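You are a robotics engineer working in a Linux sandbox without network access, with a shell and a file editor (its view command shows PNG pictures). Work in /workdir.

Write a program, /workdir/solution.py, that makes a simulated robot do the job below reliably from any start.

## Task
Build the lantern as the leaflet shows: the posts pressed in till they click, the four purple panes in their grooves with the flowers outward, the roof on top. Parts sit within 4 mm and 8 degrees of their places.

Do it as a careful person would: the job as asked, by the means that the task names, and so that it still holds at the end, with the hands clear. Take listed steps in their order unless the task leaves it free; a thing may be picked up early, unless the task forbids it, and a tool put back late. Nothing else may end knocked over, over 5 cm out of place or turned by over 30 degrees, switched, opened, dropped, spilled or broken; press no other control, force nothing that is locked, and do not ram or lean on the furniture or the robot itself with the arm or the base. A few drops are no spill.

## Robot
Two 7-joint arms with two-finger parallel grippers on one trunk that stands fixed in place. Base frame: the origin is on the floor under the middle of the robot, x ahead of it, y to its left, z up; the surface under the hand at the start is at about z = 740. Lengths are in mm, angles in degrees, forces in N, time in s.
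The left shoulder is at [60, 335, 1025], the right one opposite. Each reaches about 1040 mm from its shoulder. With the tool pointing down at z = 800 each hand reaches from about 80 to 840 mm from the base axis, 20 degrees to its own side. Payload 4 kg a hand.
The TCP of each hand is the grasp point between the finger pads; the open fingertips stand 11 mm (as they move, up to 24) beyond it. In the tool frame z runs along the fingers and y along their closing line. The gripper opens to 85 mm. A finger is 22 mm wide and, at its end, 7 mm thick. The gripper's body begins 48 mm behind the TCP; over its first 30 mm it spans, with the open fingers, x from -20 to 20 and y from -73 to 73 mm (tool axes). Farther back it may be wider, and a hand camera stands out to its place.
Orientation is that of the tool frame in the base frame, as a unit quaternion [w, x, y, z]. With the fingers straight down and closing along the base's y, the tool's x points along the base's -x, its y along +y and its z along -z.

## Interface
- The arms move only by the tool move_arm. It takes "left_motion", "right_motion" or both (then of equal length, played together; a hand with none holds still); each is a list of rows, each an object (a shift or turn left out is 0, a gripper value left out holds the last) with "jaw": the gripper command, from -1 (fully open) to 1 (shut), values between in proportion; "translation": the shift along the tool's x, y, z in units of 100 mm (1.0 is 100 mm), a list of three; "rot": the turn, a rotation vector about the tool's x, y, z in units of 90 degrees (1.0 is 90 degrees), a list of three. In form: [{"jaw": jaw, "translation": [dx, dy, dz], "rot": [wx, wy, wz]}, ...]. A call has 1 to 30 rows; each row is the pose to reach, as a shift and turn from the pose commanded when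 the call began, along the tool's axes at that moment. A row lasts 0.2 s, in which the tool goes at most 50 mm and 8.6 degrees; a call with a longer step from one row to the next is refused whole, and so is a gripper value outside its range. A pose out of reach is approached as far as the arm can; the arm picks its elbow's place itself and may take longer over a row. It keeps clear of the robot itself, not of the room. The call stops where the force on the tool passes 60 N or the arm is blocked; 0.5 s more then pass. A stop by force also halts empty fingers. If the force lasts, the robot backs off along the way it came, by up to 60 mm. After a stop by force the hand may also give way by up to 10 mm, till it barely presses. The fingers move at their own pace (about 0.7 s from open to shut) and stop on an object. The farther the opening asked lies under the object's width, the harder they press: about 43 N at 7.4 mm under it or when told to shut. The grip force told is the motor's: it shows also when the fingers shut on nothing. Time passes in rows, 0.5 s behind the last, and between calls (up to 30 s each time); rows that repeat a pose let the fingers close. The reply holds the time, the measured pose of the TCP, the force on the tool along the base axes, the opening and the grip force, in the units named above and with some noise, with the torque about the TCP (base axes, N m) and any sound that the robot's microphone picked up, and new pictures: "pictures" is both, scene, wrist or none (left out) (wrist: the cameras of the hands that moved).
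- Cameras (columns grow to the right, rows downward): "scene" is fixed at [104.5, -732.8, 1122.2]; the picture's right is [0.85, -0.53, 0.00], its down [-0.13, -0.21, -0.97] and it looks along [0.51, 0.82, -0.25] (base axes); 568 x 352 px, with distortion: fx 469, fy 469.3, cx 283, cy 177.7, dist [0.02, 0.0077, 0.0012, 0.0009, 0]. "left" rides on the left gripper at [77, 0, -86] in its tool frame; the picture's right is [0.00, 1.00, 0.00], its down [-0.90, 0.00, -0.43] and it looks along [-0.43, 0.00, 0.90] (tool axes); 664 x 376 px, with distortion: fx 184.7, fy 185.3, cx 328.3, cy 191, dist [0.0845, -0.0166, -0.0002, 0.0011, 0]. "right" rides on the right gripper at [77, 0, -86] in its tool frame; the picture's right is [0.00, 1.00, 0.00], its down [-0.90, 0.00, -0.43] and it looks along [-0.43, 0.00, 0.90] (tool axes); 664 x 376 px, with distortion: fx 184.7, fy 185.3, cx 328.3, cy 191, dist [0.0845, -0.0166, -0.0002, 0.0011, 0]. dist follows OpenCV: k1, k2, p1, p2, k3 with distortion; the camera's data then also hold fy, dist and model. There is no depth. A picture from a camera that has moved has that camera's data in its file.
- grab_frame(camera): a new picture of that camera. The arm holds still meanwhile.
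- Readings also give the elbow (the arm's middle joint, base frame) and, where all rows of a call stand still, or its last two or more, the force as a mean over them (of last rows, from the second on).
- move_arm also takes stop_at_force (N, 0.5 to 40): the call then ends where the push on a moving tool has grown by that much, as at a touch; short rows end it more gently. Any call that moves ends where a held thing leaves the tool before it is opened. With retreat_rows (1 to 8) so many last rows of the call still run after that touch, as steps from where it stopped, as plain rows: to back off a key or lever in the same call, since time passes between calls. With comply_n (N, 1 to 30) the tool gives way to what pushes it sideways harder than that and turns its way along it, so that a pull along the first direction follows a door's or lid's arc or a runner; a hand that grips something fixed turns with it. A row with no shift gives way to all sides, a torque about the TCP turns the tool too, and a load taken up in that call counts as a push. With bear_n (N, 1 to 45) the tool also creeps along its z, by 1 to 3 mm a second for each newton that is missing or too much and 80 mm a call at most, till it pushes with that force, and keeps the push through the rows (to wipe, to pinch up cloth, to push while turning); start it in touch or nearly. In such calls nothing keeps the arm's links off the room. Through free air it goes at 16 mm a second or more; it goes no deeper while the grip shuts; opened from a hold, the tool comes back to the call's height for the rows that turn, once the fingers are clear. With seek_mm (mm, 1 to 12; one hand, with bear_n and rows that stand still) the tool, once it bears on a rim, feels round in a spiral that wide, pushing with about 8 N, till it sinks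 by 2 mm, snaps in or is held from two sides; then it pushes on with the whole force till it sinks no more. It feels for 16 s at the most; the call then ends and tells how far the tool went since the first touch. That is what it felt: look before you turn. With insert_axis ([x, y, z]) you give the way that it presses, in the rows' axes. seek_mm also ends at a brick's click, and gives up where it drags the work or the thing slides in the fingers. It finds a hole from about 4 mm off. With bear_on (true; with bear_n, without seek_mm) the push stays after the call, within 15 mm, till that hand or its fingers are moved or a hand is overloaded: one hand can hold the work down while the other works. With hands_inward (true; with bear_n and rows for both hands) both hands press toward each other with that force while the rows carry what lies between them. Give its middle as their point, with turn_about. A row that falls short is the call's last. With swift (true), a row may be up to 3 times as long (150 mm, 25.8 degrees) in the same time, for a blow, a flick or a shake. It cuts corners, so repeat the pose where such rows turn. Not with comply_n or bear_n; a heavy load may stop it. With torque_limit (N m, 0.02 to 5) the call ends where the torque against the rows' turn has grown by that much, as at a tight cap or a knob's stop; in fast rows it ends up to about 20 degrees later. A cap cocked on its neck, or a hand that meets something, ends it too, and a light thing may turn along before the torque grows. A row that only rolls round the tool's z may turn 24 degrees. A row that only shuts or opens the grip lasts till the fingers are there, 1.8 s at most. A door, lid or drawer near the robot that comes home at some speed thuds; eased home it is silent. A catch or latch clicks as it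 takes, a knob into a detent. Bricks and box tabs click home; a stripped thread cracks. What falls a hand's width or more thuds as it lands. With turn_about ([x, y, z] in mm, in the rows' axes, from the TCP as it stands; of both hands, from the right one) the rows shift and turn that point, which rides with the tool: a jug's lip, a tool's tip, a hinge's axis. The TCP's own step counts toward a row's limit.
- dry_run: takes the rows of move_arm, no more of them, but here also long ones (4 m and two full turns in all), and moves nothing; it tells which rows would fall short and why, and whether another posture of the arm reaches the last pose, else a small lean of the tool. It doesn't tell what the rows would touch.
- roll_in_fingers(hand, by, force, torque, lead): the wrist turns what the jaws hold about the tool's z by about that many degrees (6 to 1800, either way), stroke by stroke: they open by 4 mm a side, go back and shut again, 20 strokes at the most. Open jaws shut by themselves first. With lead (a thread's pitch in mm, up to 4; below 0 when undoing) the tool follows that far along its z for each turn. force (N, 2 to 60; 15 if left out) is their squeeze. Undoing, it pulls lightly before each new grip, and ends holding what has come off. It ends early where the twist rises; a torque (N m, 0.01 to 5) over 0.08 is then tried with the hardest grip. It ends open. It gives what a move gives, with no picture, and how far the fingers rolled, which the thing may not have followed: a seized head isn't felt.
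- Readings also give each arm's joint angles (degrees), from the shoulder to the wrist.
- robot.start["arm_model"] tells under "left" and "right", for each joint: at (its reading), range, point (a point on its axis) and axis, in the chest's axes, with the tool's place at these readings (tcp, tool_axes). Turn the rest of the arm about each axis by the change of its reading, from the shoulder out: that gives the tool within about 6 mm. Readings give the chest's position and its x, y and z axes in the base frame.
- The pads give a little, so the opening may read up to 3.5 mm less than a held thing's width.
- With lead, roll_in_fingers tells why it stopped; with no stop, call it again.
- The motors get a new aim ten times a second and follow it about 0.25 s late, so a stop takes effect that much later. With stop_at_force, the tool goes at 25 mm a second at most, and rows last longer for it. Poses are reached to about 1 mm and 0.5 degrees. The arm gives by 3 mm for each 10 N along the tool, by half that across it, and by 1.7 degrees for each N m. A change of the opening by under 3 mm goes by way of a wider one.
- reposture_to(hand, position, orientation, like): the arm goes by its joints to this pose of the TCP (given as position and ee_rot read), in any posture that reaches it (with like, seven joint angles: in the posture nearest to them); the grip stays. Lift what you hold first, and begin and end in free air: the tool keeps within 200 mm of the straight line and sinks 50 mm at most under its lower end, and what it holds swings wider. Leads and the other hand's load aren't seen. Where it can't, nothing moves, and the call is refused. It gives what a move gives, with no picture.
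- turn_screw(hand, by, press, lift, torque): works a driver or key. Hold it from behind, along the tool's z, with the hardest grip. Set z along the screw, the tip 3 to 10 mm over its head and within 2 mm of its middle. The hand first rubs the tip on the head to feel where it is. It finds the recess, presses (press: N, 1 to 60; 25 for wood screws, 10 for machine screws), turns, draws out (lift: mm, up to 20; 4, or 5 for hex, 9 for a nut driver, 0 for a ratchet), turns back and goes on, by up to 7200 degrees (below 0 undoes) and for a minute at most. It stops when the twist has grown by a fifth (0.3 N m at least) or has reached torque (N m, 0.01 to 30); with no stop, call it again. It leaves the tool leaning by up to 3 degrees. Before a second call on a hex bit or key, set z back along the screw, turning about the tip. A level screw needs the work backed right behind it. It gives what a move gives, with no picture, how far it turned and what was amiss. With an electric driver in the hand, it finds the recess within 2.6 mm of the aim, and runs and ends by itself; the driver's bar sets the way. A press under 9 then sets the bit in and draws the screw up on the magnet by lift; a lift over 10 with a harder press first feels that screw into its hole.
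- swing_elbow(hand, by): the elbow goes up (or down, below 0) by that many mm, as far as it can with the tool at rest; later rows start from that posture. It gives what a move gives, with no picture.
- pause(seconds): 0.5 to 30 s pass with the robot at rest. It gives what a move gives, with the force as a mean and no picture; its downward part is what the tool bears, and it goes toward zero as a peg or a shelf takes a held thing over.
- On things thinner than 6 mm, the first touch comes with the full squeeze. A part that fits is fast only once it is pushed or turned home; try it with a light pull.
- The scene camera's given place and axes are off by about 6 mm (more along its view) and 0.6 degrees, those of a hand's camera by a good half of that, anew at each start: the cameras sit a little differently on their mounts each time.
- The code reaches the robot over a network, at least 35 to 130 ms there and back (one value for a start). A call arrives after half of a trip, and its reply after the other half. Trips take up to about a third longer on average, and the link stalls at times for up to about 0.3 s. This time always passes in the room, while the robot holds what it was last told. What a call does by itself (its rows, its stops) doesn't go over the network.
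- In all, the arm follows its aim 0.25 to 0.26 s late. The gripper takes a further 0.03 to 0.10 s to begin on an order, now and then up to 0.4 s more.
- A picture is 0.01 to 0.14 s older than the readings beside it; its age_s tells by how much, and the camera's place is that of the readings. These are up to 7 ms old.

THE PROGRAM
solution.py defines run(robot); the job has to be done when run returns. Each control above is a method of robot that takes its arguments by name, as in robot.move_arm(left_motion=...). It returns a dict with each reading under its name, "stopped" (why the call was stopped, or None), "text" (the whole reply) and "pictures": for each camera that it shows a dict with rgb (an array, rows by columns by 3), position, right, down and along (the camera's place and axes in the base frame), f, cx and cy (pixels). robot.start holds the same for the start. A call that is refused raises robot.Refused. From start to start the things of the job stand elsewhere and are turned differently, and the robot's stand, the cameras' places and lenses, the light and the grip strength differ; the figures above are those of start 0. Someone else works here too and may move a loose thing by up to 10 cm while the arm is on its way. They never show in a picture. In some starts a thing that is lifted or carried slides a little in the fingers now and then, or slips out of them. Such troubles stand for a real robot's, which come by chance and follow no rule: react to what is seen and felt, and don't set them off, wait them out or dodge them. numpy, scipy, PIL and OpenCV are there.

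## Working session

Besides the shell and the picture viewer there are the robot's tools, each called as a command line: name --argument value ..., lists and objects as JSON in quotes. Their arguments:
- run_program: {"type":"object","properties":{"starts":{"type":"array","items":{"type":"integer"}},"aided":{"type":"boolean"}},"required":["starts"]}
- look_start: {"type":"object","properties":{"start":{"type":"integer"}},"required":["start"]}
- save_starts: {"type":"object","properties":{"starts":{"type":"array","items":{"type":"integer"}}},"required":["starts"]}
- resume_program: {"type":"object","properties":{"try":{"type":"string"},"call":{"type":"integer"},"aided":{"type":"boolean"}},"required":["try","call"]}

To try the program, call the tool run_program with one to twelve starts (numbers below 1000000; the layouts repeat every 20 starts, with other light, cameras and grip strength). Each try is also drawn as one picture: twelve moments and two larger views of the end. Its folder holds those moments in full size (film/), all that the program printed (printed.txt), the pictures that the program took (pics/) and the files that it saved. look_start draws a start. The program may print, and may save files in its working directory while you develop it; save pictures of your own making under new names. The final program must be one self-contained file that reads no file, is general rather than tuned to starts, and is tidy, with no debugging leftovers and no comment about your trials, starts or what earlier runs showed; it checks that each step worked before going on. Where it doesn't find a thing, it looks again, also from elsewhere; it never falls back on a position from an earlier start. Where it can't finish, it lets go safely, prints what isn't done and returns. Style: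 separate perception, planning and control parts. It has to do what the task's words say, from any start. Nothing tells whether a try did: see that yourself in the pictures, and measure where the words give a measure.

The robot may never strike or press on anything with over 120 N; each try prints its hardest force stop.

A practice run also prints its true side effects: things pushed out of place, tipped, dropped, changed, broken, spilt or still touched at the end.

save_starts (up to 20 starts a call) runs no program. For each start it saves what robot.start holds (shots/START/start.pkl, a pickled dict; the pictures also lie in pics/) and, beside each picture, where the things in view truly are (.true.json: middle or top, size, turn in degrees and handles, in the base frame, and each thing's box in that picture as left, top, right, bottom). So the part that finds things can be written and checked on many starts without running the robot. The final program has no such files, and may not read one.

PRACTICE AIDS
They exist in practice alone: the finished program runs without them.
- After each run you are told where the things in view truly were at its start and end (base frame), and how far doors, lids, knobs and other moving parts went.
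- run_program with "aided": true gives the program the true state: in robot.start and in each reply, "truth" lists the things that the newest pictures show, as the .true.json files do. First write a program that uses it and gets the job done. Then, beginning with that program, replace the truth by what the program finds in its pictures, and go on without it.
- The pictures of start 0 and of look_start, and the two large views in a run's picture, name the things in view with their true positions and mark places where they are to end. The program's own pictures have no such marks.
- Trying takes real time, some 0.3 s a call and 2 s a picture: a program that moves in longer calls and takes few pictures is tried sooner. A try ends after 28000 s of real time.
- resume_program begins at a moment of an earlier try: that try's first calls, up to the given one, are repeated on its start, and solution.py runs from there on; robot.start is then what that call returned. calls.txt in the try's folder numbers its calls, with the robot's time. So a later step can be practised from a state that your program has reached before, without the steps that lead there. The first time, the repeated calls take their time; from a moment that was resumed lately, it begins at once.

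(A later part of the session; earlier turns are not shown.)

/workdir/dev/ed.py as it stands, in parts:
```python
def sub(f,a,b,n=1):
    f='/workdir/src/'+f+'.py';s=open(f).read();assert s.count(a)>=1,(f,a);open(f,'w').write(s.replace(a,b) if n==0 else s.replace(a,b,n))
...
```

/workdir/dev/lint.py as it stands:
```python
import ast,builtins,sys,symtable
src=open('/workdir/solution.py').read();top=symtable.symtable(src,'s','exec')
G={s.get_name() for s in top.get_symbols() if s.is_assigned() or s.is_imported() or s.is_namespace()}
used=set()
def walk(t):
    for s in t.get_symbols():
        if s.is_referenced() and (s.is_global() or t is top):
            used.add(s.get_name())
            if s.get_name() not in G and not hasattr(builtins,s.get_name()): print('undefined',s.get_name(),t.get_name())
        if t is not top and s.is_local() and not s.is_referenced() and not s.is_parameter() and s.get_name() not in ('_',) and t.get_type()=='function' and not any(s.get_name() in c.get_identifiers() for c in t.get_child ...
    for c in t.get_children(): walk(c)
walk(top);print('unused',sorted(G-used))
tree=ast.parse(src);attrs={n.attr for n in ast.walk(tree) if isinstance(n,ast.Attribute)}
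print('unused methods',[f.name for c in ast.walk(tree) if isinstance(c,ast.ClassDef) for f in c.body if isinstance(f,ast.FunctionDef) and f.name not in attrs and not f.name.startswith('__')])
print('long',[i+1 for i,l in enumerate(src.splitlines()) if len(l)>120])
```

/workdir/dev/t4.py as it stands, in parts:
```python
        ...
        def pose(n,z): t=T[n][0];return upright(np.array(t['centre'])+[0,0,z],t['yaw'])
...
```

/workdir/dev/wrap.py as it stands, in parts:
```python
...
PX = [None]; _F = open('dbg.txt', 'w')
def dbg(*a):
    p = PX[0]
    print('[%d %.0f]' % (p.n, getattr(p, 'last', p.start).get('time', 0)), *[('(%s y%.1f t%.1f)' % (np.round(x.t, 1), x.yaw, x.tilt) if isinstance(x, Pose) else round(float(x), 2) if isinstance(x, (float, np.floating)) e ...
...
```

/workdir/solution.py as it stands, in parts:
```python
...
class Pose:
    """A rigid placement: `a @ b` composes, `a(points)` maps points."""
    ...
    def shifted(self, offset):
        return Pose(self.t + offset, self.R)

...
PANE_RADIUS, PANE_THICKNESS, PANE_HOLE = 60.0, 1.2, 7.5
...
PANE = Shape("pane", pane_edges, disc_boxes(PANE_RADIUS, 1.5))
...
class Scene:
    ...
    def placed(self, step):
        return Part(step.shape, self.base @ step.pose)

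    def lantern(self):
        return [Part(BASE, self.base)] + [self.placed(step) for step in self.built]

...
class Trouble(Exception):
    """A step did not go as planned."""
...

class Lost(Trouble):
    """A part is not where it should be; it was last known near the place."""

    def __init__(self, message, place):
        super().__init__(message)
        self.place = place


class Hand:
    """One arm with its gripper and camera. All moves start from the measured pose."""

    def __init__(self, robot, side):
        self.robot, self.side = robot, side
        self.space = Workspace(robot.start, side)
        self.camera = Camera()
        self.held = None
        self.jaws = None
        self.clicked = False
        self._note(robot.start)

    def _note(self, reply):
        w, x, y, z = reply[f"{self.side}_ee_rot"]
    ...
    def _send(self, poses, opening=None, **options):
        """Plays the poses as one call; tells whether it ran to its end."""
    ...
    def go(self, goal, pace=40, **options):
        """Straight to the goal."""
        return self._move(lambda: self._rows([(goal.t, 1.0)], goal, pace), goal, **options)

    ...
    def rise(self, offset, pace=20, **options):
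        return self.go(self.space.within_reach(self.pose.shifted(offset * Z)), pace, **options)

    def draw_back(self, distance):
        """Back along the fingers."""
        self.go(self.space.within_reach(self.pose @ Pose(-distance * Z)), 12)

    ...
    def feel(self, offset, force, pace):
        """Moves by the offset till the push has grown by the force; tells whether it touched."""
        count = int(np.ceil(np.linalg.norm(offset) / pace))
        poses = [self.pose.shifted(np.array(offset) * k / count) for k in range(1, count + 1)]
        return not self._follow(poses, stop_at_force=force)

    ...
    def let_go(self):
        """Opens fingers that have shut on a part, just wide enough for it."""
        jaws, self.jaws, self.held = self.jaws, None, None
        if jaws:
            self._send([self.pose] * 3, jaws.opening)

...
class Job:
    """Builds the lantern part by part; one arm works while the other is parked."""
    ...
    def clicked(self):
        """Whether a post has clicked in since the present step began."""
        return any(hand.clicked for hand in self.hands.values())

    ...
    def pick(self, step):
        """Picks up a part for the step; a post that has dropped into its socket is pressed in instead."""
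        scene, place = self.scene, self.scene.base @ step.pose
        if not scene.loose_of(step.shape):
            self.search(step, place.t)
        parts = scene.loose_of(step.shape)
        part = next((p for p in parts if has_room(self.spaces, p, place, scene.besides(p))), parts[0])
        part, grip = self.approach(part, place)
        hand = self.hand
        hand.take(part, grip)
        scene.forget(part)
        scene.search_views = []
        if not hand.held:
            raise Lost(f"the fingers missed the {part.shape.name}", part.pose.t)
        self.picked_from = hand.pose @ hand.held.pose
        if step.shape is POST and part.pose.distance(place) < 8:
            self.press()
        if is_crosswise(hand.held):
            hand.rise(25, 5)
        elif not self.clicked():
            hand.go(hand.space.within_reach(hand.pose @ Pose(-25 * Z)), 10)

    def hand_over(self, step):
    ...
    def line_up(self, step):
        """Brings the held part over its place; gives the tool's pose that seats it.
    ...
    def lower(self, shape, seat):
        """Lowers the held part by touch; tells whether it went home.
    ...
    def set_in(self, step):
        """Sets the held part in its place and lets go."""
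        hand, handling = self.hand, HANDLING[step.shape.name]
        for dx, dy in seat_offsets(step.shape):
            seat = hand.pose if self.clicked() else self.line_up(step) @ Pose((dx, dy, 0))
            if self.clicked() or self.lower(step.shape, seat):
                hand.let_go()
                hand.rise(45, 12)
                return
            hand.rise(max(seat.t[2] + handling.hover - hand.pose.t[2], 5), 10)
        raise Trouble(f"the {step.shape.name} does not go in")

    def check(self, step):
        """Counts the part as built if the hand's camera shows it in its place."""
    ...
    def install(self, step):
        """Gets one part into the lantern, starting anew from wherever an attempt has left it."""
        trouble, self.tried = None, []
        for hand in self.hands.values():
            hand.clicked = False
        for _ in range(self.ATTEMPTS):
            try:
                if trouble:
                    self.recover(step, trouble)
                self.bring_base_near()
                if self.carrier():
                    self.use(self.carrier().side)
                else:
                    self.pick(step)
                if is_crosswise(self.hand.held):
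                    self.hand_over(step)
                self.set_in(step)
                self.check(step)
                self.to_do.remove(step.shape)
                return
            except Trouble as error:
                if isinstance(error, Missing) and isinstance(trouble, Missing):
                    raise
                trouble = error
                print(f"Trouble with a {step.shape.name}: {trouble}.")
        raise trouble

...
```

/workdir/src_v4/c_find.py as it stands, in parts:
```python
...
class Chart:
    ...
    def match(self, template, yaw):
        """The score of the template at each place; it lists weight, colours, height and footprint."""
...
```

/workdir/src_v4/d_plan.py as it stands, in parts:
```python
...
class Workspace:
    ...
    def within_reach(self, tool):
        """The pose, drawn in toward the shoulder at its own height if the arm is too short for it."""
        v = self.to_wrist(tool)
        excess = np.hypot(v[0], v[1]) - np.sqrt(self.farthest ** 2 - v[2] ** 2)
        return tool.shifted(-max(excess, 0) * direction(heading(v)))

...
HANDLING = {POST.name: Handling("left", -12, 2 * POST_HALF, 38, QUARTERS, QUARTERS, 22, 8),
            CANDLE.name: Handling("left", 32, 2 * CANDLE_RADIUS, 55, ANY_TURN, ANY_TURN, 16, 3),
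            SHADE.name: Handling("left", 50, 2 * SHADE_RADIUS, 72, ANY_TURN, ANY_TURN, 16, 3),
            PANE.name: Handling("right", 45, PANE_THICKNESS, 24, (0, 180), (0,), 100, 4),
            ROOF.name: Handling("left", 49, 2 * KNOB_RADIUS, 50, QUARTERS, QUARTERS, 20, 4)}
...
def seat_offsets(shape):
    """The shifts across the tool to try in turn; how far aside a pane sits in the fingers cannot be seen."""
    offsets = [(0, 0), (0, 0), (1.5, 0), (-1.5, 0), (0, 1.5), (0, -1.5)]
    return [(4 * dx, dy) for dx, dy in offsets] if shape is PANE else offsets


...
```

View /tmp/a.png

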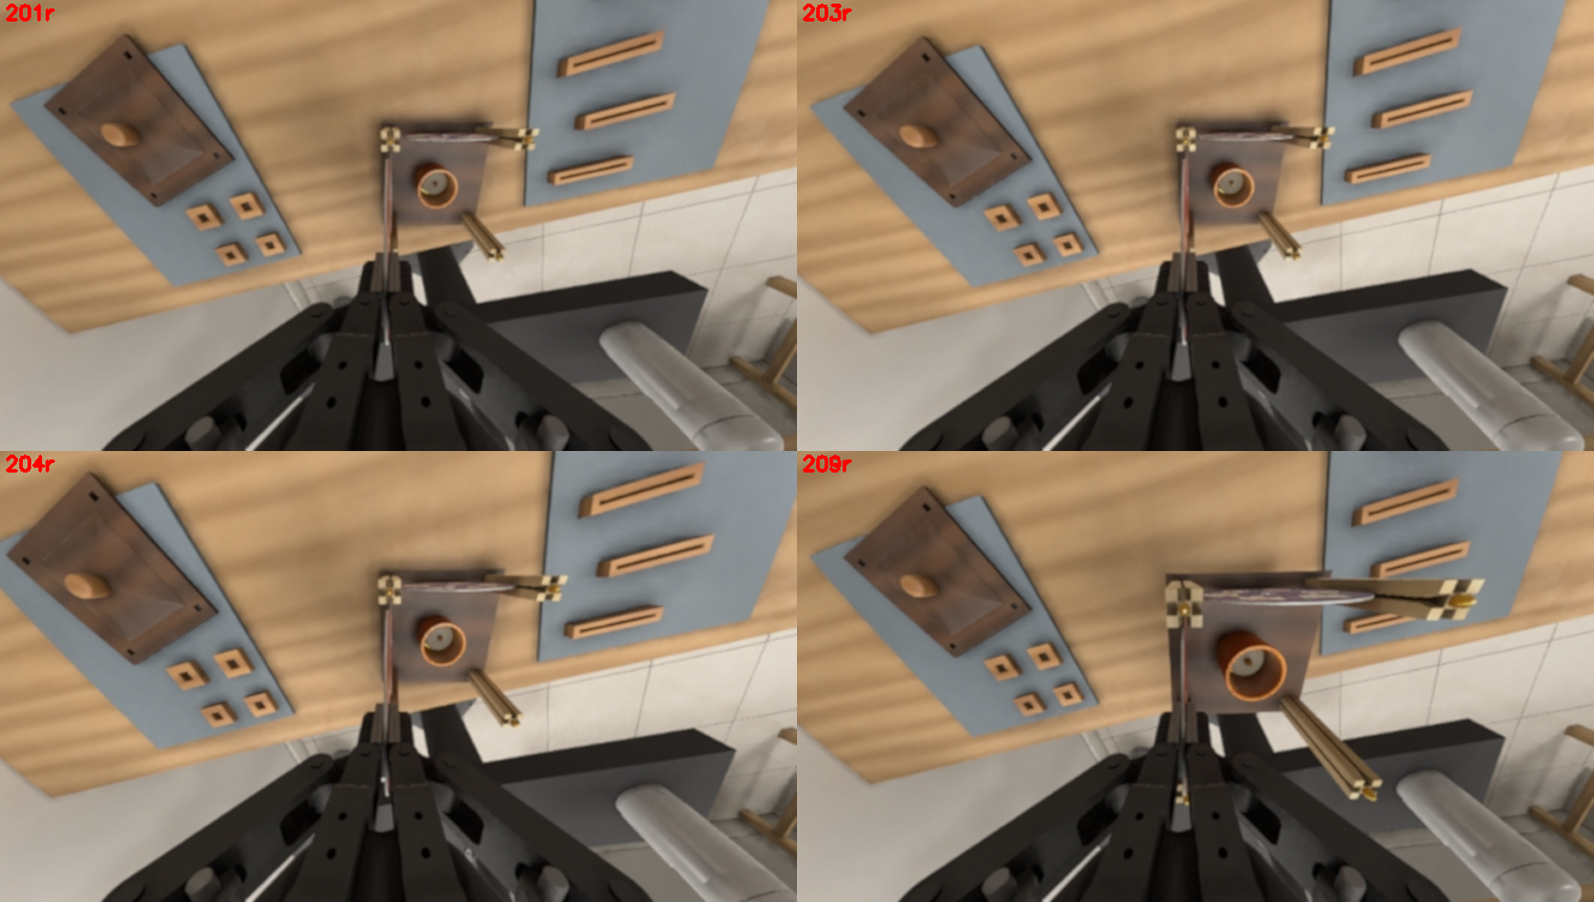

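```bash
cd /workdir; cat src/c2_scene.py; grep -n "def inspection_poses" -A22 src/d_plan.py; cat dev/inj.py; cat dev/build.py
```

```text
# =============================================================================
# Perception: keeping track
# =============================================================================

def resting(part):
    """The part, set level on the table or a board if it stands so nearly."""
    shape, pose = part
    if shape is PANE:
        pose = Pose(pose.t, facing(pose.R[:, 1]))
    if pose.tilt > (6.5 if shape is CANDLE else 3.5):
        return Part(shape, pose)
    position = pose.t.copy()
    if shape in (CANDLE, SHADE, ROOF):
        floor = TABLE_Z + BOARD_HEIGHT * (position[2] > TABLE_Z + BOARD_HEIGHT / 2)
        position[2] = floor if abs(position[2] - floor) < 2 else position[2]
    return Part(shape, upright(position, pose.yaw))


def measure_held(view, held):
    """Where a part lies in the fingers now, given where it lay.

    Most often it slides straight down; the roof also twists on its round knob, and a part that was
    handed over may be swung far to one side. Other small changes are taken for errors of the measurement.
    """
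    if held.shape is PANE:
        return held
    model, twist = lambda eye: placed_edges(held, eye), 3.0 * (held.shape is ROOF)
    fits = [fit([view], model, view.tool @ Pose(slide * Z), (.1, .1, 5, .1, .1, .1 + twist))
            for slide in (0, 9, 18, 27)]
    pin = lambda f: mark_share([view], Part(POST, f.pose @ held.pose)) if held.shape is POST else 0
    sunk = max(fits, key=lambda f: f.support + .3 * pin(f) + .1 * (f is fits[0]))
    swung = lambda start: fit([view], model, start, (2.5, .2, 3, .3, 3, .3 + twist))
    skewed = swung(sunk.pose)
    if skewed.support < .5:
        far = max((swung(view.tool @ turn(swing * Y)) for swing in range(-24, 25, 6)), key=lambda f: f.support)
        skewed = far if far.support > .7 else skewed
    seen = Part(held.shape, view.tool.inverse() @ skewed.pose @ held.pose)
    change = box_corners(seen) - box_corners(held)
    dbg('   held', np.array([f.support for f in fits]), skewed.support, held.pose.t, seen.pose.t, rotation_vector(seen.pose.R @ held.pose.R.T))
    if skewed.support < .5:
        return held
    if held.shape is ROOF or (skewed.support > sunk.support + .25 and np.abs(change[:, 0]).max() > 4):
        return seen
    slide = change[:, 2].mean()
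    return Part(held.shape, held.pose.shifted(slide * Z)) if abs(slide) > 2.5 else held


def measure_offered(own_view, views, hand, held):
    """Where a part that a hand holds crosswise lies in its fingers, in which it swings easily; None if unseen.

    A pane faces that hand's own camera; anything else is seen better by the other hand's.
    """
    if held.shape is PANE:
        views, covers, shape = [own_view], [], PANE._replace(edges=fallen_pane_edges)
    else:
        covers, shape = [hand], held.shape
    model = lambda eye: placed_edges(Part(shape, held.pose), eye)
    fits = [fit(views, model, hand.pose @ turn(swing * Y), (5, 1.5, 3, 2, 6, 2), covers)
            for swing in range(-20, 21, 10)]
    best = max(fits, key=lambda f: f.support)
    part = Part(held.shape, best.pose @ held.pose)
    dbg('  offered', (hand.pose.inverse() @ best.pose).t, rotation_vector((hand.pose.inverse() @ best.pose).R), np.array([f.support for f in fits]), top_vote(views, part))
    if best.support < .5:
        return None
    return Part(held.shape, hand.pose.inverse() @ (part if top_vote(views, part) > -.1 else end_for_end(part)).pose)


class Scene:
    """What is known of the table: the lantern so far, in its base's frame, and the loose parts.

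    The loose parts are listed in the order in which they are best used.
    """

    def __init__(self):
        self.base = None
        self.built = []
        self.loose = []
        self.holders = []
        self.clutter = np.empty((0, 3))
        self.search_views = []

    def placed(self, step):
        return Part(step.shape, self.base @ step.pose)

    def lantern(self):
        return [Part(BASE, self.base)] + [self.placed(step) for step in self.built]

    def besides(self, part=None):
        return self.lantern() + [p for p in self.loose if p is not part] + self.holders

    def loose_of(self, shape):
        return [p for p in self.loose if p.shape is shape]

    def forget(self, part):
        self.loose = [p for p in self.loose if p is not part]

    def take_stock(self, views, shape, count):
        """Notes the parts of a shape as they are laid out, the nearest to the robot first."""
        found = sorted(find_all(views, shape, count, self.lantern()), key=lambda p: p.pose.t[0])
        self.loose += found
        self.holders += [Part(HOLDERS[shape.name], p.pose) for p in found if shape.name in HOLDERS]
        dbg('stock', shape.name, *[p.pose for p in found])

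    def add_stray(self, views, step):
        """Notes one more part for the step, which may even have dropped into its place; tells whether one is seen."""
        if self.built and not self.track(views):
            self.find_base(views)
        shape = step.shape
        part = find_stray(views, shape, self.besides()) or self.inspect(views, step, .68)
        dbg('stray', shape.name, part and part.pose)
        if part is not None:
            self.loose.insert(0, resting(part))
            self.search_views = views
        return part is not None

    def confirm(self, part, views):
        """The loose part as close views show it; None, and forgotten, if they do not."""
        shape, pose = part
        covers = [c for c in self.besides(part) if c.pose.distance(pose) > 20]
        self.forget(part)
        model, views = shape.edges, self.search_views + views
        if pose.tilt > (4 if shape is PANE else 25):
            pose = fit_fallen(views, part, covers)[1].pose
            model = fallen_pane_edges if shape is PANE else model
        else:
            pose = fit(views, model, pose, np.array(SEARCHES[shape.name].spread) * .7, covers).pose
        support = fit(views[-1:], model, pose, np.full(6, .01), covers, reach=0).support
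        dbg('  confirm', shape.name, pose, support, top_vote(views, Part(shape, pose)))
        if support < .55:
            return None
        if shape is PANE and flower_vote(views, pose, covers) < 0:
            pose = pose @ turn(180 * Z)
        self.loose.insert(0, resting(Part(shape, pose)))
        return self.loose[0]

    def track(self, views, covers=()):
        """Updates the lantern's place; tells whether the views show it near the old one."""
        result = fit(views, frame_edges(self.built), self.base, (4, 4, .01, .01, .01, 3), covers)
        dbg('  track', result.pose, result.support, sum(len(p.points) for p in result.probes))
        if result.support > .55:
            self.base = upright(result.pose.t, result.pose.yaw)
        return result.support > .55

    def find_base(self, views):
        """Looks for the base anywhere, or for the lantern round its old place; tells whether the views show it."""
        if self.built:
            lantern = Shape("lantern", frame_edges(self.built), BASE.boxes)
            part = find_one(views, lantern, around(self.base.t, 260), [], self.base.yaw)
        else:
            part = find_one(views, BASE, WHOLE_TABLE, [])
        if part is not None:
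            yaw = part.pose.yaw if self.base is None else self.base.yaw + wrap(part.pose.yaw - self.base.yaw, 90)
            self.base = upright([*part.pose.t[:2], TABLE_Z + BASE_HEIGHT], yaw)
            dbg('base', self.base)
        return part is not None

    def inspect(self, views, step, least_support=.5):
        """The part that was set in for the step, as the views show it; None if they do not."""
        spread = {PANE.name: (2, 1, 4, 1, .01, 1), CANDLE.name: (2, 2, 2, 1, 1, .01),
                  SHADE.name: (2, 2, 2, 2, 2, .01)}.get(step.shape.name, (2, 2, 2, 2, 2, 2))
        result = fit(views, step.shape.edges, self.base @ step.pose, spread, self.lantern())
        dbg('  inspect', step.shape.name, (self.base @ step.pose).inverse() @ result.pose, result.support, sum(len(p.points) for p in result.probes))
        return Part(step.shape, result.pose) if result.support > least_support else None
307:def inspection_poses(space, tool, part):
308-    """Ever more searching sets of poses from which the hand that has set a part in can see it."""
309-    over = raised(tool, carry_height(None) + 35 * (part.shape is ROOF))
310-    aside = look_offset(space, *part)
311-    first = space.within_reach(over.shifted(1.6 * aside))
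312-    second = space.within_reach(over.shifted(2.4 * aside) if aside.any() else over @ Pose(50 * X))
313-    return [first], [second], space.poses_round(part.pose.t, 300)
314-
315-
316-def roof_lookout(space, tool):
317-    """A pose beside the seating one, and still over the table, that shows a side of the lantern past the roof."""
318-    way = max((tool.R @ out for out, _ in sides()), key=lambda way: way @ direction(100 * space.sign))
319-    return min((tool_pose(tool.t + 220 * way, heading(way) + yaw) for yaw in (-90, 90)), key=space.strain)
320-
321-
322-def reach_margin(spaces, base):
323-    """How far inside the arms' reach the hardest step of the building lies."""
324-    margins = []
325-    for shape, pose in leaflet(base, spaces):
326-        handling = HANDLING[shape.name]
327-        for height in (0, handling.hover + 3):
328-            margins.append(spaces[handling.side].margin(base @ pose @ Pose((handling.grip + height) * Z, DOWN)))
329-    return min(margins)

SEED=1;KINDS=('post','small','pane','roof')
_INJ={'t':None,'arm':False}
_take=Hand.take;_hcall=Hand._call;_install=Job.install
def _t(self,part,grip):
    _take(self,part,grip)
    if self.held and _INJ['arm']: _INJ.update(arm=False,t=self.reply['time']+_INJ['rng'].uniform(3,9))
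def _c(self,control,**kw):
    rows=kw.get(self.side+'_motion')
    if rows and self.held and _INJ['t']:
        n=max(0,int((_INJ['t']-self.reply['time'])/.2))
        if n<len(rows)+4:
            n=min(n,len(rows)-1);rows=[dict(r) for r in rows[:n+2]];rows+=[dict(rows[-1])]*2
            for r in rows[n:]: r['jaw']=1-2*self.jaws.opening/85
            _INJ['t']=None;kw[self.side+'_motion']=rows[:30];_hcall(self,control,**kw);dbg('INJECT',self.held.shape.name,self.pose);return
    _hcall(self,control,**kw)
def _i(self,step):
    if 'rng' not in _INJ:
        r=_INJ['rng']=np.random.default_rng(int(PX[0].start['left_position'][0]*10)+SEED*1000);_INJ['k']=0
        _INJ['at']=[k for k,name in ((r.integers(0,4),'post'),(r.integers(4,6),'small'),(r.integers(6,10),'pane'),(10,'roof')) if name in KINDS]
    _INJ['arm']=_INJ['k'] in _INJ['at'];_INJ['k']+=1;_INJ['t']=None
    try: _install(self,step);dbg('DONE',step.shape.name)
    except Trouble as t:
        dbg('FAILED',step.shape.name,t);print('FAILED',t)
        if step.shape is POST: raise
        self.finish()
Hand.take=_t;Hand._call=_c;Job.install=_i
import sys,re
names=['a_head','b_see','c_find','c2_scene','d_plan','e_ctl','f_job']
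s=''.join(open(f'/workdir/src/{n}.py').read() for n in names)
if sys.argv[1:]==['final']:
    s=''.join(l for l in s.splitlines(True) if not l.lstrip().startswith('dbg('))
    assert 'dbg' not in s
else:
    s+='\nCALLS,SECS=900,2400\n'+''.join(open(f).read() for f in sys.argv[1:])+open('/workdir/dev/wrap.py').read()
compile(s,'solution.py','exec')
open('/workdir/solution.py','w').write(s);print(len(s.splitlines()),'lines')
```

```bash
cd /workdir/dev; cat > w1.py <<'E'
import pickle,glob,re,numpy as np,collections,os
st=collections.defaultdict(list)
for d in sorted(glob.glob('/workdir/runs/03[0-6]_start*')):
    if not os.path.exists(d+'/log.pkl'): continue
    log=pickle.load(open(d+'/log.pkl','rb'))
    for l in open(d+'/dbg.txt'):
        m=re.match(r'\[(\d+) \d+\] grip',l)
        if not m: continue
        i=int(m.group(1))
        if i+2>=len(log): continue
        side='left' if 'left_motion' in log[i][1] else 'right'
        o=log[i+1][2];w=o[side+'_width']
        k='pane' if w<5 else 'post' if w<21 else 'w%d'%round(w/8)
        st[k].append(o[side+'_force'][2])
        o=log[i+2][2]
        if side+'_mean force' in o: st[k+' mean'].append(o[side+'_mean force'][2])
for k,v in sorted(st.items()): v=np.array(v);print(k,len(v),v.mean().round(2),v.std().round(2),np.sort(v)[:4])
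E
python3 w1.py; grep -h "inspect pane\|stray pane" ../runs/03[0-6]_start*/dbg.txt | awk '{ if ($3=="inspect") print "insp", $(NF-1); else print "stray"}' | sort | uniq -c | tr '\n' ';'; grep -n "def pane_edges" -A22 ../src/a_head.py ../src/b_see.py ../src/c_find.py | cut -c1-170; grep -n "def look_offset" -A14 ../src/d_plan.py
```

```text
pane 114 -0.2 0.53 [-1.4 -1.2 -1.2 -1.2]
pane mean 101 -0.07 0.2 [-0.67 -0.53 -0.44 -0.37]
post 141 -0.21 0.51 [-1.6 -1.4 -1.4 -1.3]
post mean 121 -0.06 0.24 [-0.68 -0.62 -0.5  -0.5 ]
w3 34 -1.66 0.43 [-2.8 -2.2 -2.1 -2.1]
w3 mean 34 -1.3 0.7 [-2.04 -1.94 -1.9  -1.87]
w5 34 -0.04 0.55 [-2.1 -1.1 -0.8 -0.7]
w5 mean 31 -0.0 0.22 [-0.48 -0.32 -0.26 -0.26]
w6 13 0.35 1.26 [-1.1 -0.7 -0.5 -0.2]
w6 mean 8 -0.13 0.28 [-0.52 -0.44 -0.27 -0.26]
w7 36 -0.13 0.43 [-0.9 -0.8 -0.8 -0.8]
w7 mean 31 -0.3 0.28 [-0.87 -0.86 -0.83 -0.64]
w8 12 0.49 0.82 [-0.4 -0.3 -0.1  0. ]
      2 insp 0.09;      2 insp 0.1;      2 insp 0.11;      1 insp 0.12;      1 insp 0.13;      1 insp 0.15;      1 insp 0.16;      2 insp 0.18;      1 insp 0.19;      1 insp 0.2;      1 insp 0.21;      2 insp 0.22;      1 insp 0.25;      1 insp 0.26;      3 insp 0.27;      1 insp 0.28;      2 insp 0.3;      1 insp 0.38;      1 insp 0.4;      1 insp 0.66;      1 insp 0.69;      1 insp 0.73;      1 insp 0.76;      2 insp 0.77;      1 insp 0.78;      1 insp 0.79;      5 insp 0.81;      3 insp 0.82;      7 insp 0.83;      6 insp 0.84;      6 insp 0.86;      2 insp 0.87;      4 insp 0.88;      4 insp 0.89;      6 insp 0.9;      8 insp 0.91;     14 insp 0.92;      8 insp 0.93;      5 insp 0.94;      2 insp 0.95;      4 insp 0.96;      2 insp 0.97;      3 insp 0.98;     59 stray;../src/b_see.py:270:def pane_edges(eye):
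../src/b_see.py-271-    return pane_circles(eye, [PANE_RADIUS - .3], DARK)
../src/b_see.py-272-
../src/b_see.py-273-
../src/b_see.py-274-def fallen_pane_edges(eye):
../src/b_see.py-275-    """A fallen pane may lie on something dark, and it shows its hole."""
../src/b_see.py-276-    return pane_circles(eye, [PANE_RADIUS - .3, PANE_HOLE], ANY_STEP)
../src/b_see.py-277-
../src/b_see.py-278-
../src/b_see.py-279-def column(half, bottom, top):
../src/b_see.py-280-    return (-half, -half, bottom), (half, half, top)
../src/b_see.py-281-
../src/b_see.py-282-
../src/b_see.py-283-def disc_boxes(radius, half_thickness):
../src/b_see.py-284-    return [((-radius * np.cos(a), -half_thickness, -radius * np.sin(b)),
../src/b_see.py-285-             (radius * np.cos(a), half_thickness, radius * np.sin(b)))
../src/b_see.py-286-            for a, b in itertools.pairwise(np.linspace(0, np.pi / 2, 5))]
../src/b_see.py-287-
../src/b_see.py-288-
../src/b_see.py-289-BASE = Shape("base", base_edges, [column(PLATE_HALF, -BASE_HEIGHT, -2)])
../src/b_see.py-290-POST = Shape("post", post_edges, [column(POST_HALF, -POST_BODY, 0), column(PIN_RADIUS, 0, PIN_HEIGHT),
../src/b_see.py-291-                                  column(TENON_HALF, -POST_BODY - TENON_LENGTH, -POST_BODY)])
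../src/b_see.py-292-CANDLE = Shape("candle", candle_edges, [column(CANDLE_RADIUS, 0, CANDLE_HEIGHT), column(4, 0, FLAME_TOP)])
300:def look_offset(space, shape, pose):
301-    """How far aside the hand has to be to see a part at the pose, if not right over it."""
302-    if shape is PANE:
303-        return 60 * pose.R[:, 1] * np.sign(pose.R[:, 1] @ (space.shoulder - pose.t))
304-    return np.zeros(3)
305-
306-
307-def inspection_poses(space, tool, part):
308-    """Ever more searching sets of poses from which the hand that has set a part in can see it."""
309-    over = raised(tool, carry_height(None) + 35 * (part.shape is ROOF))
310-    aside = look_offset(space, *part)
311-    first = space.within_reach(over.shifted(1.6 * aside))
312-    second = space.within_reach(over.shifted(2.4 * aside) if aside.any() else over @ Pose(50 * X))
313-    return [first], [second], space.poses_round(part.pose.t, 300)
314-
```

```bash
cd /workdir/dev; cat ed.py; cat > e14.py <<'E'
from ed import *
sub('e_ctl','''class Lost(Trouble):
''','''class Stuck(Trouble):
    """A part is wedged in, so that lifting it would lift the lantern."""


class Lost(Trouble):
''')
sub('e_ctl','''    """One arm with its gripper and camera. All moves start from the measured pose."""

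''','''    """One arm with its gripper and camera. All moves start from the measured pose."""

    MOST_WEIGHT = 3.3  # N; between the heaviest part's and the lantern's

''')
sub('e_ctl','''    def draw_back(self, distance):
''','''    def lift(self, offset, pace):
        """Lifts the held part by the offset; if more hangs on it, sets that down again and lets go."""
        start, name = self.pose, self.held.shape.name
        is_loaded = lambda: self.force[2] < -self.MOST_WEIGHT
        self.go(self.space.within_reach(start.shifted(offset)), pace)
        if is_loaded() and self._send([self.pose] * 4) and is_loaded():
            self.feel(start.t - self.pose.t, 3, 3)
            self.let_go()
            raise Stuck(f"the {name} is stuck")

    def draw_back(self, distance):
''')
sub('f_job','''            hand.go(hand.space.within_reach(hand.pose @ Pose(-25 * Z)), 10)
''','''            hand.lift(-25 * hand.pose.R[:, 2], 10)
''')
sub('f_job','''        """Sets the held part in its place and lets go."""
        hand, handling = self.hand, HANDLING[step.shape.name]
        for dx, dy in seat_offsets(step.shape):
            seat = hand.pose if self.clicked() else self.line_up(step) @ Pose((dx, dy, 0))
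            if self.clicked() or self.lower(step.shape, seat):
                hand.let_go()
                hand.rise(45, 12)
                return
            hand.rise(max(seat.t[2] + handling.hover - hand.pose.t[2], 5), 10)
        raise Trouble(f"the {step.shape.name} does not go in")
''','''        """Sets the held part in its place."""
        hand, handling = self.hand, HANDLING[step.shape.name]
        for dx, dy in seat_offsets(step.shape):
            seat = hand.pose if self.clicked() else self.line_up(step) @ Pose((dx, dy, 0))
            if self.clicked() or self.lower(step.shape, seat):
                return
            hand.lift(max(seat.t[2] + handling.hover - hand.pose.t[2], 5) * Z, 10)
        raise Trouble(f"the {step.shape.name} does not go in")

    def deliver(self, step):
        """Sets the held part in and lets go; a pane that slips out over its grooves may well drop into them."""
        hand = self.hand
        try:
            self.set_in(step)
        except Lost as lost:
            aside = np.linalg.norm((lost.place - self.scene.placed(step).pose.t)[:2])
            if step.shape is not PANE or aside > PANE_RADIUS:
                raise
            dbg('SLIPPED over place')
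            print("A pane slipped out over its grooves.")
        hand.let_go()
        hand.rise(45, 12)
''')
sub('f_job','''                self.set_in(step)
                self.check(step)
''','''                self.deliver(step)
                self.check(step)
''')
sub('f_job','''                if isinstance(error, Missing) and isinstance(trouble, Missing):
''','''                if isinstance(error, Stuck) or (isinstance(error, Missing) and isinstance(trouble, Missing)):
''')
E
python3 e14.py; grep -n "def shifted" -A3 ../src/*.py; grep -n "def route" -A22 ../src/d_plan.py
python3 - <<'E'
import pickle
print(pickle.load(open('/workdir/runs/036_start215/log.pkl','rb'))[0][2]['left_position'])
E
cat > inj2.py <<'E'

# practice only: drops panes over their grooves; at one start tests the weight guard by hiding the dropped pane
_INJ={'t':None,'k':0}
_hcall=Hand._call;_install=Job.install;_line=Job.line_up;_deliver=Job.deliver
def _c(self,control,**kw):
    rows=kw.get(self.side+'_motion')
    if rows and self.held and _INJ['t']:
        n=max(0,int((_INJ['t']-self.reply['time'])/.2))
        if n<len(rows)+4:
            n=min(n,len(rows)-1);rows=[dict(r) for r in rows[:n+2]];rows+=[dict(rows[-1])]*2
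            for r in rows[n:]: r['jaw']=1-2*self.jaws.opening/85
            _INJ['t']=None;kw[self.side+'_motion']=rows[:30];_hcall(self,control,**kw);dbg('INJECT',self.held.shape.name,self.pose);return
    _hcall(self,control,**kw)
def _l(self,step):
    seat=_line(self,step)
    if _INJ.pop('arm',False): _INJ['t']=self.hand.reply['time']+_INJ['rng'].uniform(0,6)
    return seat
def _d(self,step):
    if _INJ.pop('wedge',False):
        _deliver(self,step);dbg('WEDGE TEST: second pane into the same grooves');self.pick(step)
    _deliver(self,step)
def _i(self,step):
    x=PX[0].start['left_position'][0]
    _INJ.setdefault('rng',np.random.default_rng(int(x*10)))
    k=_INJ['k'];_INJ['k']+=1
    _INJ.update(t=None,arm=k in(6,7,8),wedge=False)
    if k==8 and _INJ['rng'].random()<.6: _INJ.update(arm=False,wedge=True)
    _install(self,step);dbg('DONE',step.shape.name)
Hand._call=_c;Job.install=_i;Job.line_up=_l;Job.deliver=_d
E
python3 build.py final; python3 lint.py | tail -3; cp ../solution.py final_v5.py; python3 build.py inj2.py
```

```text
def sub(f,a,b,n=1):
    f='/workdir/src/'+f+'.py';s=open(f).read();assert s.count(a)>=1,(f,a);open(f,'w').write(s.replace(a,b) if n==0 else s.replace(a,b,n))
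def between(f,a,b,new):
    f='/workdir/src/'+f+'.py';s=open(f).read();i=s.index(a);j=len(s) if b is None else s.index(b,i);open(f,'w').write(s[:i]+new+s[j:])
../src/a_head.py:74:    def shifted(self, offset):
../src/a_head.py-75-        return Pose(self.t + offset, self.R)
../src/a_head.py-76-
../src/a_head.py-77-    def nudged(self, step):
65:    def route(self, start, goal, height):
66-        """Points up, across at the height and down, each with the share of the turn made by then."""
67-        up, down = self.way_up(start, height), self.way_up(goal, height)[::-1]
68-        return [(point, 0.0) for point in up] + [(point, 1.0) for point in down + [goal.t]]
69-
70-    def park_pose(self):
71-        return tool_pose([340, 470 * self.sign, 1090], 75 * self.sign)
72-
73-    def survey_poses(self, attempt):
74-        """Poses that show the arm's side of the table; each attempt has other ones."""
75-        spots = [(330, 280, 1085, 90), (430, 470, 1085, 90), (600, 320, 1060, 90),
76-                 (430, 190, 1085, 90), (480, 50, 1050, 30)]
77-        if attempt % 2:
78-            spots = [(480, 520, 1030, 130), (350, 380, 1040, 10), (620, 400, 1020, 0),
79-                     (560, 170, 1030, 60), (380, 20, 1030, -20)]
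80-        return [self.within_reach(tool_pose([x, self.sign * y, z], self.sign * yaw)) for x, y, z, yaw in spots]
81-
82-    def poses_round(self, point, distance, first_yaw=70):
83-        """Poses that show the point from three sides, with the camera at about that distance."""
84-        bearing, poses = heading(point - self.shoulder), []
85-        for yaw, lean in ((first_yaw, 20), (first_yaw + 100, 10), (first_yaw + 200, 20)):
86-            tool = tool_pose([0, 0, 0], bearing + self.sign * yaw, -lean * direction(bearing + 90))
87-            poses.append(self.within_reach(tool.shifted(point - tool(distance * unit([-.25, 0, 1]) + CAMERA_PLACE))))
[509.5, 189.2, 1022.7]
2026 lines
unused ['run']
unused methods []
long []
2113 lines
```

run_program --starts '[215,212,214,218]' --aided true

```text
start 215: the program ran to its end; ended at 597 s after 230 calls; force stops 0; side effects: none; picture: runs/037_start215/film.png
truly, at the start (base frame, mm): lantern base middle [520.0, 9.0, 751.0], turned 75.0 degrees; battery candle middle [543.0, 547.0, 765.0], turned -110.0 degrees; amber shade middle [619.0, 560.0, 774.0], turned -43.0 degrees; purple pane middle [472.0, -216.0, 812.0], turned -92.0 degrees; purple pane middle [541.0, -249.0, 812.0], turned -92.0 degrees; purple pane middle [612.0, -222.0, 812.0], turned -92.0 degrees; purple pane middle [681.0, -254.0, 812.0], turned -92.0 degrees; lantern roof middle [684.0, 390.0, 771.0], turned -76.0 degrees; grooved post middle [480.0, 386.0, 821.0], turned -90.0 degrees; grooved post middle [481.0, 311.0, 821.0], turned -90.0 degrees; grooved post middle [555.0, 386.0, 821.0], turned -90.0 degrees; grooved post middle [556.0, 311.0, 821.0], turned -90.0 degrees; post board middle [600.0, 406.0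, 750.0], turned -90.0 degrees; pane board middle [585.0, -273.0, 754.0], turned -92.0 degrees
truly, at the end (base frame, mm): lantern base middle [518.0, 0.0, 751.0], turned 74.0 degrees; battery candle middle [517.0, 0.0, 778.0], turned -145.0 degrees; amber shade middle [518.0, 1.0, 788.0], turned -74.0 degrees; purple pane middle [534.0, 62.0, 818.0], turned 165.0 degrees; purple pane middle [499.0, -62.0, 818.0], turned -16.0 degrees; lantern roof middle [684.0, 390.0, 771.0], turned -76.0 degrees; grooved post middle [562.0, -79.0, 818.0], turned -106.0 degrees; grooved post middle [597.0, 45.0, 818.0], turned -106.0 degrees; grooved post middle [438.0, -44.0, 818.0], turned -106.0 degrees; grooved post middle [473.0, 80.0, 818.0], turned -106.0 degrees; post board middle [600.0, 406.0, 750.0], turned -90.0 degrees
Trouble with a candle: the candle is not where it was.
A pane slipped out over its grooves.
A pane slipped out over its grooves.
Trouble with a pane: the pane does not go in.
Stopped: the pane is stuck.
Not done; not yet in the lantern: pane, pane, roof.

start 212: the program ran to its end; ended at 681 s after 282 calls; force stops 0; side effects: none; picture: runs/037_start212/film.png
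truly, at the start (base frame, mm): lantern base middle [426.0, -14.0, 751.0], turned -144.0 degrees; battery candle middle [267.0, 529.0, 760.0], turned 47.0 degrees; amber shade middle [243.0, 40.0, 770.0], turned -53.0 degrees; purple pane middle [285.0, -250.0, 812.0], turned -90.0 degrees; purple pane middle [355.0, -280.0, 812.0], turned -90.0 degrees; purple pane middle [425.0, -250.0, 812.0], turned -90.0 degrees; purple pane middle [495.0, -281.0, 812.0], turned -90.0 degrees; lantern roof middle [513.0, 345.0, 771.0], turned 41.0 degrees; grooved post middle [270.0, 290.0, 821.0], turned -90.0 degrees; grooved post middle [270.0, 215.0, 821.0], turned -90.0 degrees; grooved post middle [345.0, 290.0, 821.0], turned -90.0 degrees; grooved post middle [345.0, 215.0, 821.0], turned -90.0 degrees; pane board middle [401.0, -303.0, 754.0], turned -90.0 degrees; post board middle [390.0, 310.0, 750.0], turned -90.0 degrees; lantern leaflet middle [696.0, -134.0, 873.0], turned -83.0 degrees
truly, at the end (base frame, mm): lantern base middle [420.0, -17.0, 751.0], turned -141.0 degrees; battery candle middle [420.0, -17.0, 778.0], turned -31.0 degrees; amber shade middle [421.0, -17.0, 788.0], turned -44.0 degrees; purple pane middle [471.0, 23.0, 818.0], turned 129.0 degrees; purple pane middle [460.0, -68.0, 818.0], turned 39.0 degrees; purple pane middle [379.0, 34.0, 818.0], turned -141.0 degrees; purple pane middle [379.0, 32.0, 846.0], turned -141.0 degrees; lantern roof middle [513.0, 345.0, 771.0], turned 41.0 degrees; grooved post middle [511.0, -26.0, 818.0], turned -140.0 degrees; grooved post middle [410.0, -108.0, 818.0], turned -141.0 degrees; grooved post middle [429.0, 74.0, 818.0], turned -140.0 degrees; grooved post middle [329.0, -8.0, 818.0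], turned -140.0 degrees; post board middle [390.0, 310.0, 750.0], turned -90.0 degrees; pane board middle [401.0, -303.0, 754.0], turned -90.0 degrees
A pane slipped out over its grooves.
A pane slipped out over its grooves.
Trouble with a pane: the pane does not go in.
Trouble with a pane: the pane does not go in.
Stopped: the pane is stuck.
Not done; not yet in the lantern: pane, pane, roof.

start 214: the program ran to its end; ended at 570 s after 206 calls; force stops 0; side effects: none; picture: runs/037_start214/film.png
truly, at the start (base frame, mm): lantern base middle [359.0, -71.0, 751.0], turned -15.0 degrees; battery candle middle [244.0, 497.0, 760.0], turned -6.0 degrees; amber shade middle [258.0, 103.0, 770.0], turned 22.0 degrees; purple pane middle [292.0, -267.0, 812.0], turned -91.0 degrees; purple pane middle [362.0, -298.0, 812.0], turned -91.0 degrees; purple pane middle [432.0, -270.0, 812.0], turned -91.0 degrees; purple pane middle [502.0, -302.0, 812.0], turned -91.0 degrees; lantern roof middle [463.0, 419.0, 771.0], turned -174.0 degrees; grooved post middle [270.0, 290.0, 821.0], turned -90.0 degrees; grooved post middle [270.0, 215.0, 821.0], turned -90.0 degrees; grooved post middle [345.0, 290.0, 821.0], turned -90.0 degrees; grooved post middle [345.0, 215.0, 821.0], turned -90.0 degrees; pane board middle [406.0, -322.0, 754.0], turned -91.0 degrees; lantern leaflet middle [727.0, -93.0, 873.0], turned -81.0 degrees; post board middle [390.0, 310.0, 750.0], turned -90.0 degrees
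truly, at the end (base frame, mm): lantern base middle [358.0, -73.0, 751.0], turned -16.0 degrees; amber shade middle [358.0, -72.0, 788.0], turned 65.0 degrees; purple pane middle [420.0, -91.0, 818.0], turned 74.0 degrees; purple pane middle [377.0, -10.0, 818.0], turned 164.0 degrees; purple pane middle [341.0, -135.0, 818.0], turned -16.0 degrees; lantern roof middle [357.0, -73.0, 905.0], turned 164.0 degrees; grooved post middle [438.0, -28.0, 818.0], turned -106.0 degrees; grooved post middle [403.0, -152.0, 818.0], turned -106.0 degrees; grooved post middle [314.0, 7.0, 818.0], turned -106.0 degrees; grooved post middle [278.0, -117.0, 818.0], turned 164.0 degrees; pane board middle [406.0, -322.0, 754.0], turned -91.0 degrees; post board middle [390.0, 310.0, 750.0], turned -90.0 degrees
Trouble with a post: the post left the fingers.
A pane slipped out over its grooves.
A pane slipped out over its grooves.
A pane slipped out over its grooves.
The lantern is built.

start 218: the program ran to its end; ended at 1014 s after 453 calls; force stops 0; side effects: lantern pane3 is still touched; picture: runs/037_start218/film.png
truly, at the start (base frame, mm): lantern base middle [538.0, 13.0, 751.0], turned -51.0 degrees; battery candle middle [384.0, 57.0, 760.0], turned -93.0 degrees; amber shade middle [551.0, 375.0, 778.0], turned 178.0 degrees; purple pane middle [446.0, -219.0, 812.0], turned -97.0 degrees; purple pane middle [512.0, -257.0, 812.0], turned -97.0 degrees; purple pane middle [585.0, -235.0, 812.0], turned -97.0 degrees; purple pane middle [651.0, -273.0, 812.0], turned -97.0 degrees; lantern roof middle [687.0, 371.0, 771.0], turned -179.0 degrees; grooved post middle [450.0, 314.0, 821.0], turned -90.0 degrees; grooved post middle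 [450.0, 239.0, 821.0], turned -90.0 degrees; grooved post middle [525.0, 314.0, 821.0], turned -90.0 degrees; grooved post middle [525.0, 239.0, 821.0], turned -90.0 degrees; post board middle [570.0, 335.0, 750.0], turned -90.0 degrees; pane board middle [555.0, -284.0, 754.0], turned -97.0 degrees; lantern leaflet middle [893.0, 65.0, 873.0], turned -92.0 degrees
truly, at the end (base frame, mm): lantern base middle [512.0, -7.0, 751.0], turned -40.0 degrees; battery candle middle [512.0, -7.0, 778.0], turned -72.0 degrees; amber shade middle [513.0, -7.0, 788.0], turned 138.0 degrees; purple pane middle [553.0, 43.0, 818.0], turned 140.0 degrees; purple pane middle [562.0, -48.0, 818.0], turned 50.0 degrees; purple pane middle [463.0, 35.0, 818.0], turned -130.0 degrees; purple pane middle [463.0, 34.0, 920.0], turned -130.0 degrees; lantern roof middle [687.0, 371.0, 771.0], turned -179.0 degrees; grooved post middle [603.0, 1.0, 818.0], turned -130.0 degrees; grooved post middle [520.0, -98.0, 818.0], turned -130.0 degrees; grooved post middle [504.0, 84.0, 818.0], turned -130.0 degrees; grooved post middle [421.0, -15.0, 818.0], turned -130.0 degrees; post board middle [570.0, 335.0, 750.0], turned -90.0 degrees; pane board middle [555.0, -284.0, 754.0], turned -97.0 degrees; lantern leaflet middle [893.0, 65.0, 873.0], turned -92.0 degrees
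A pane slipped out over its grooves.
A pane slipped out over its grooves.
Trouble with a pane: the pane does not go in.
Trouble with a pane: the pane does not go in.
Trouble with a pane: the pane does not go in.
Trouble with a pane: the pane does not go in.
Trouble with a pane: the pane does not go in.
Trouble with a pane: the pane does not go in.
Trouble with a pane: the pane does not go in.
BUDGET
```

```bash
cd /workdir/dev; cp final_v4.py ../solution.py; for d in ../runs/037_*; do echo == $d; grep -h "INJECT\|SLIPPED\|WEDGE\|TROUBLE\|DONE pane\|DONE roof\|inspect pane\|calls" $d/dbg.txt | sed 's/  */ /g' | cut -c1-110; tail -3 $d/printed.txt; done
```

```text
== ../runs/037_start212
[119 342] INJECT pane ([476.8 23.7 962.6] y-53.9 t179.6)
[119 342] SLIPPED over place
[122 346] inspect pane ([ 1.6 -0.9 -3.2] y-0.4 t1.3) 0.89 79
[122 346] DONE pane
[132 372] INJECT pane ([463.5 -67.7 919.7] y36.4 t179.9)
[132 372] SLIPPED over place
[135 376] inspect pane ([ 0.4 0.3 -0.5] y-0.2 t0.0) 0.9 88
[135 376] DONE pane
[148 409] WEDGE TEST: second pane into the same grooves
[196 503] TROUBLE pane the pane does not go in
[234 588] TROUBLE pane the pane does not go in
[282 681] calls 282 wall 1363 cpu 42
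Trouble with a pane: the pane does not go in.
Stopped: the pane is stuck.
Not done; not yet in the lantern: pane, pane, roof.
== ../runs/037_start214
[58 185] TROUBLE post the post left the fingers
[135 411] INJECT pane ([419.2 -90.1 906.5] y74.1 t179.8)
[135 411] SLIPPED over place
[138 415] inspect pane ([ 0.6 -0.2 -1.7] y0.0 t0.5) 0.86 85
[138 415] DONE pane
[153 451] INJECT pane ([375.7 -9.8 951.5] y-15.9 t179.7)
[153 451] SLIPPED over place
[156 456] inspect pane ([ 1.4 0.3 -0.7] y0.2 t0.1) 0.92 90
[156 456] DONE pane
[165 479] INJECT pane ([ 340.1 -135.5 945.8] y164.1 t179.7)
[165 479] SLIPPED over place
[168 484] inspect pane ([ 1. 0.1 -1.5] y-0.1 t0.6) 0.97 88
[168 484] DONE pane
[186 523] inspect pane ([ 1.1 -0.3 -1.3] y0.2 t0.3) 0.97 89
[186 523] DONE pane
[205 566] DONE roof
[206 570] calls 206 wall 850 cpu 49
A pane slipped out over its grooves.
A pane slipped out over its grooves.
The lantern is built.
== ../runs/037_start215
[92 257] TROUBLE candle the candle is not where it was
[143 404] INJECT pane ([581.7 -10.7 889.6] y-104.5 t179.7)
[143 404] SLIPPED over place
[146 409] inspect pane ([ 1.2 -0.1 -0.6] y-0.5 t0.2) 0.82 90
[146 409] DONE pane
[156 436] INJECT pane ([535.9 69.3 961.9] y-14.7 t179.7)
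[156 436] SLIPPED over place
[159 441] inspect pane ([ 0. -0. -0.4] y-0.0 t0.7) 0.89 88
[159 441] DONE pane
[176 480] WEDGE TEST: second pane into the same grooves
[220 571] TROUBLE pane the pane does not go in
[230 597] calls 230 wall 1017 cpu 38
Trouble with a pane: the pane does not go in.
Stopped: the pane is stuck.
Not done; not yet in the lantern: pane, pane, roof.
== ../runs/037_start218
[117 324] INJECT pane ([586.2 53.6 964. ] y-50.4 t179.7)
[117 324] SLIPPED over place
[120 329] inspect pane ([ 1.9 -0.7 0.2] y-1.0 t1.1) 0.89 91
[120 329] DONE pane
[130 355] INJECT pane ([578.3 -38.4 937.6] y39.6 t179.7)
[130 355] SLIPPED over place
[133 359] inspect pane ([-0.8 0.3 -1.3] y-0.1 t0.5) 0.93 88
[133 359] DONE pane
[146 393] WEDGE TEST: second pane into the same grooves
[188 482] TROUBLE pane the pane does not go in
[231 568] TROUBLE pane the pane does not go in
[265 644] TROUBLE pane the pane does not go in
[301 725] TROUBLE pane the pane does not go in
[344 803] TROUBLE pane the pane does not go in
[391 888] TROUBLE pane the pane does not go in
[435 977] TROUBLE pane the pane does not go in
[454 1014] calls 454 wall 2400 cpu 51
Trouble with a pane: the pane does not go in.
Trouble with a pane: the pane does not go in.
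BUDGET
```

```bash
cd /workdir/dev; cp final_v5.py ../solution.py; cp -r ../src ../src_v5; grep -c "dbg\|truth\|open(" ../solution.py
```

```text
0
```

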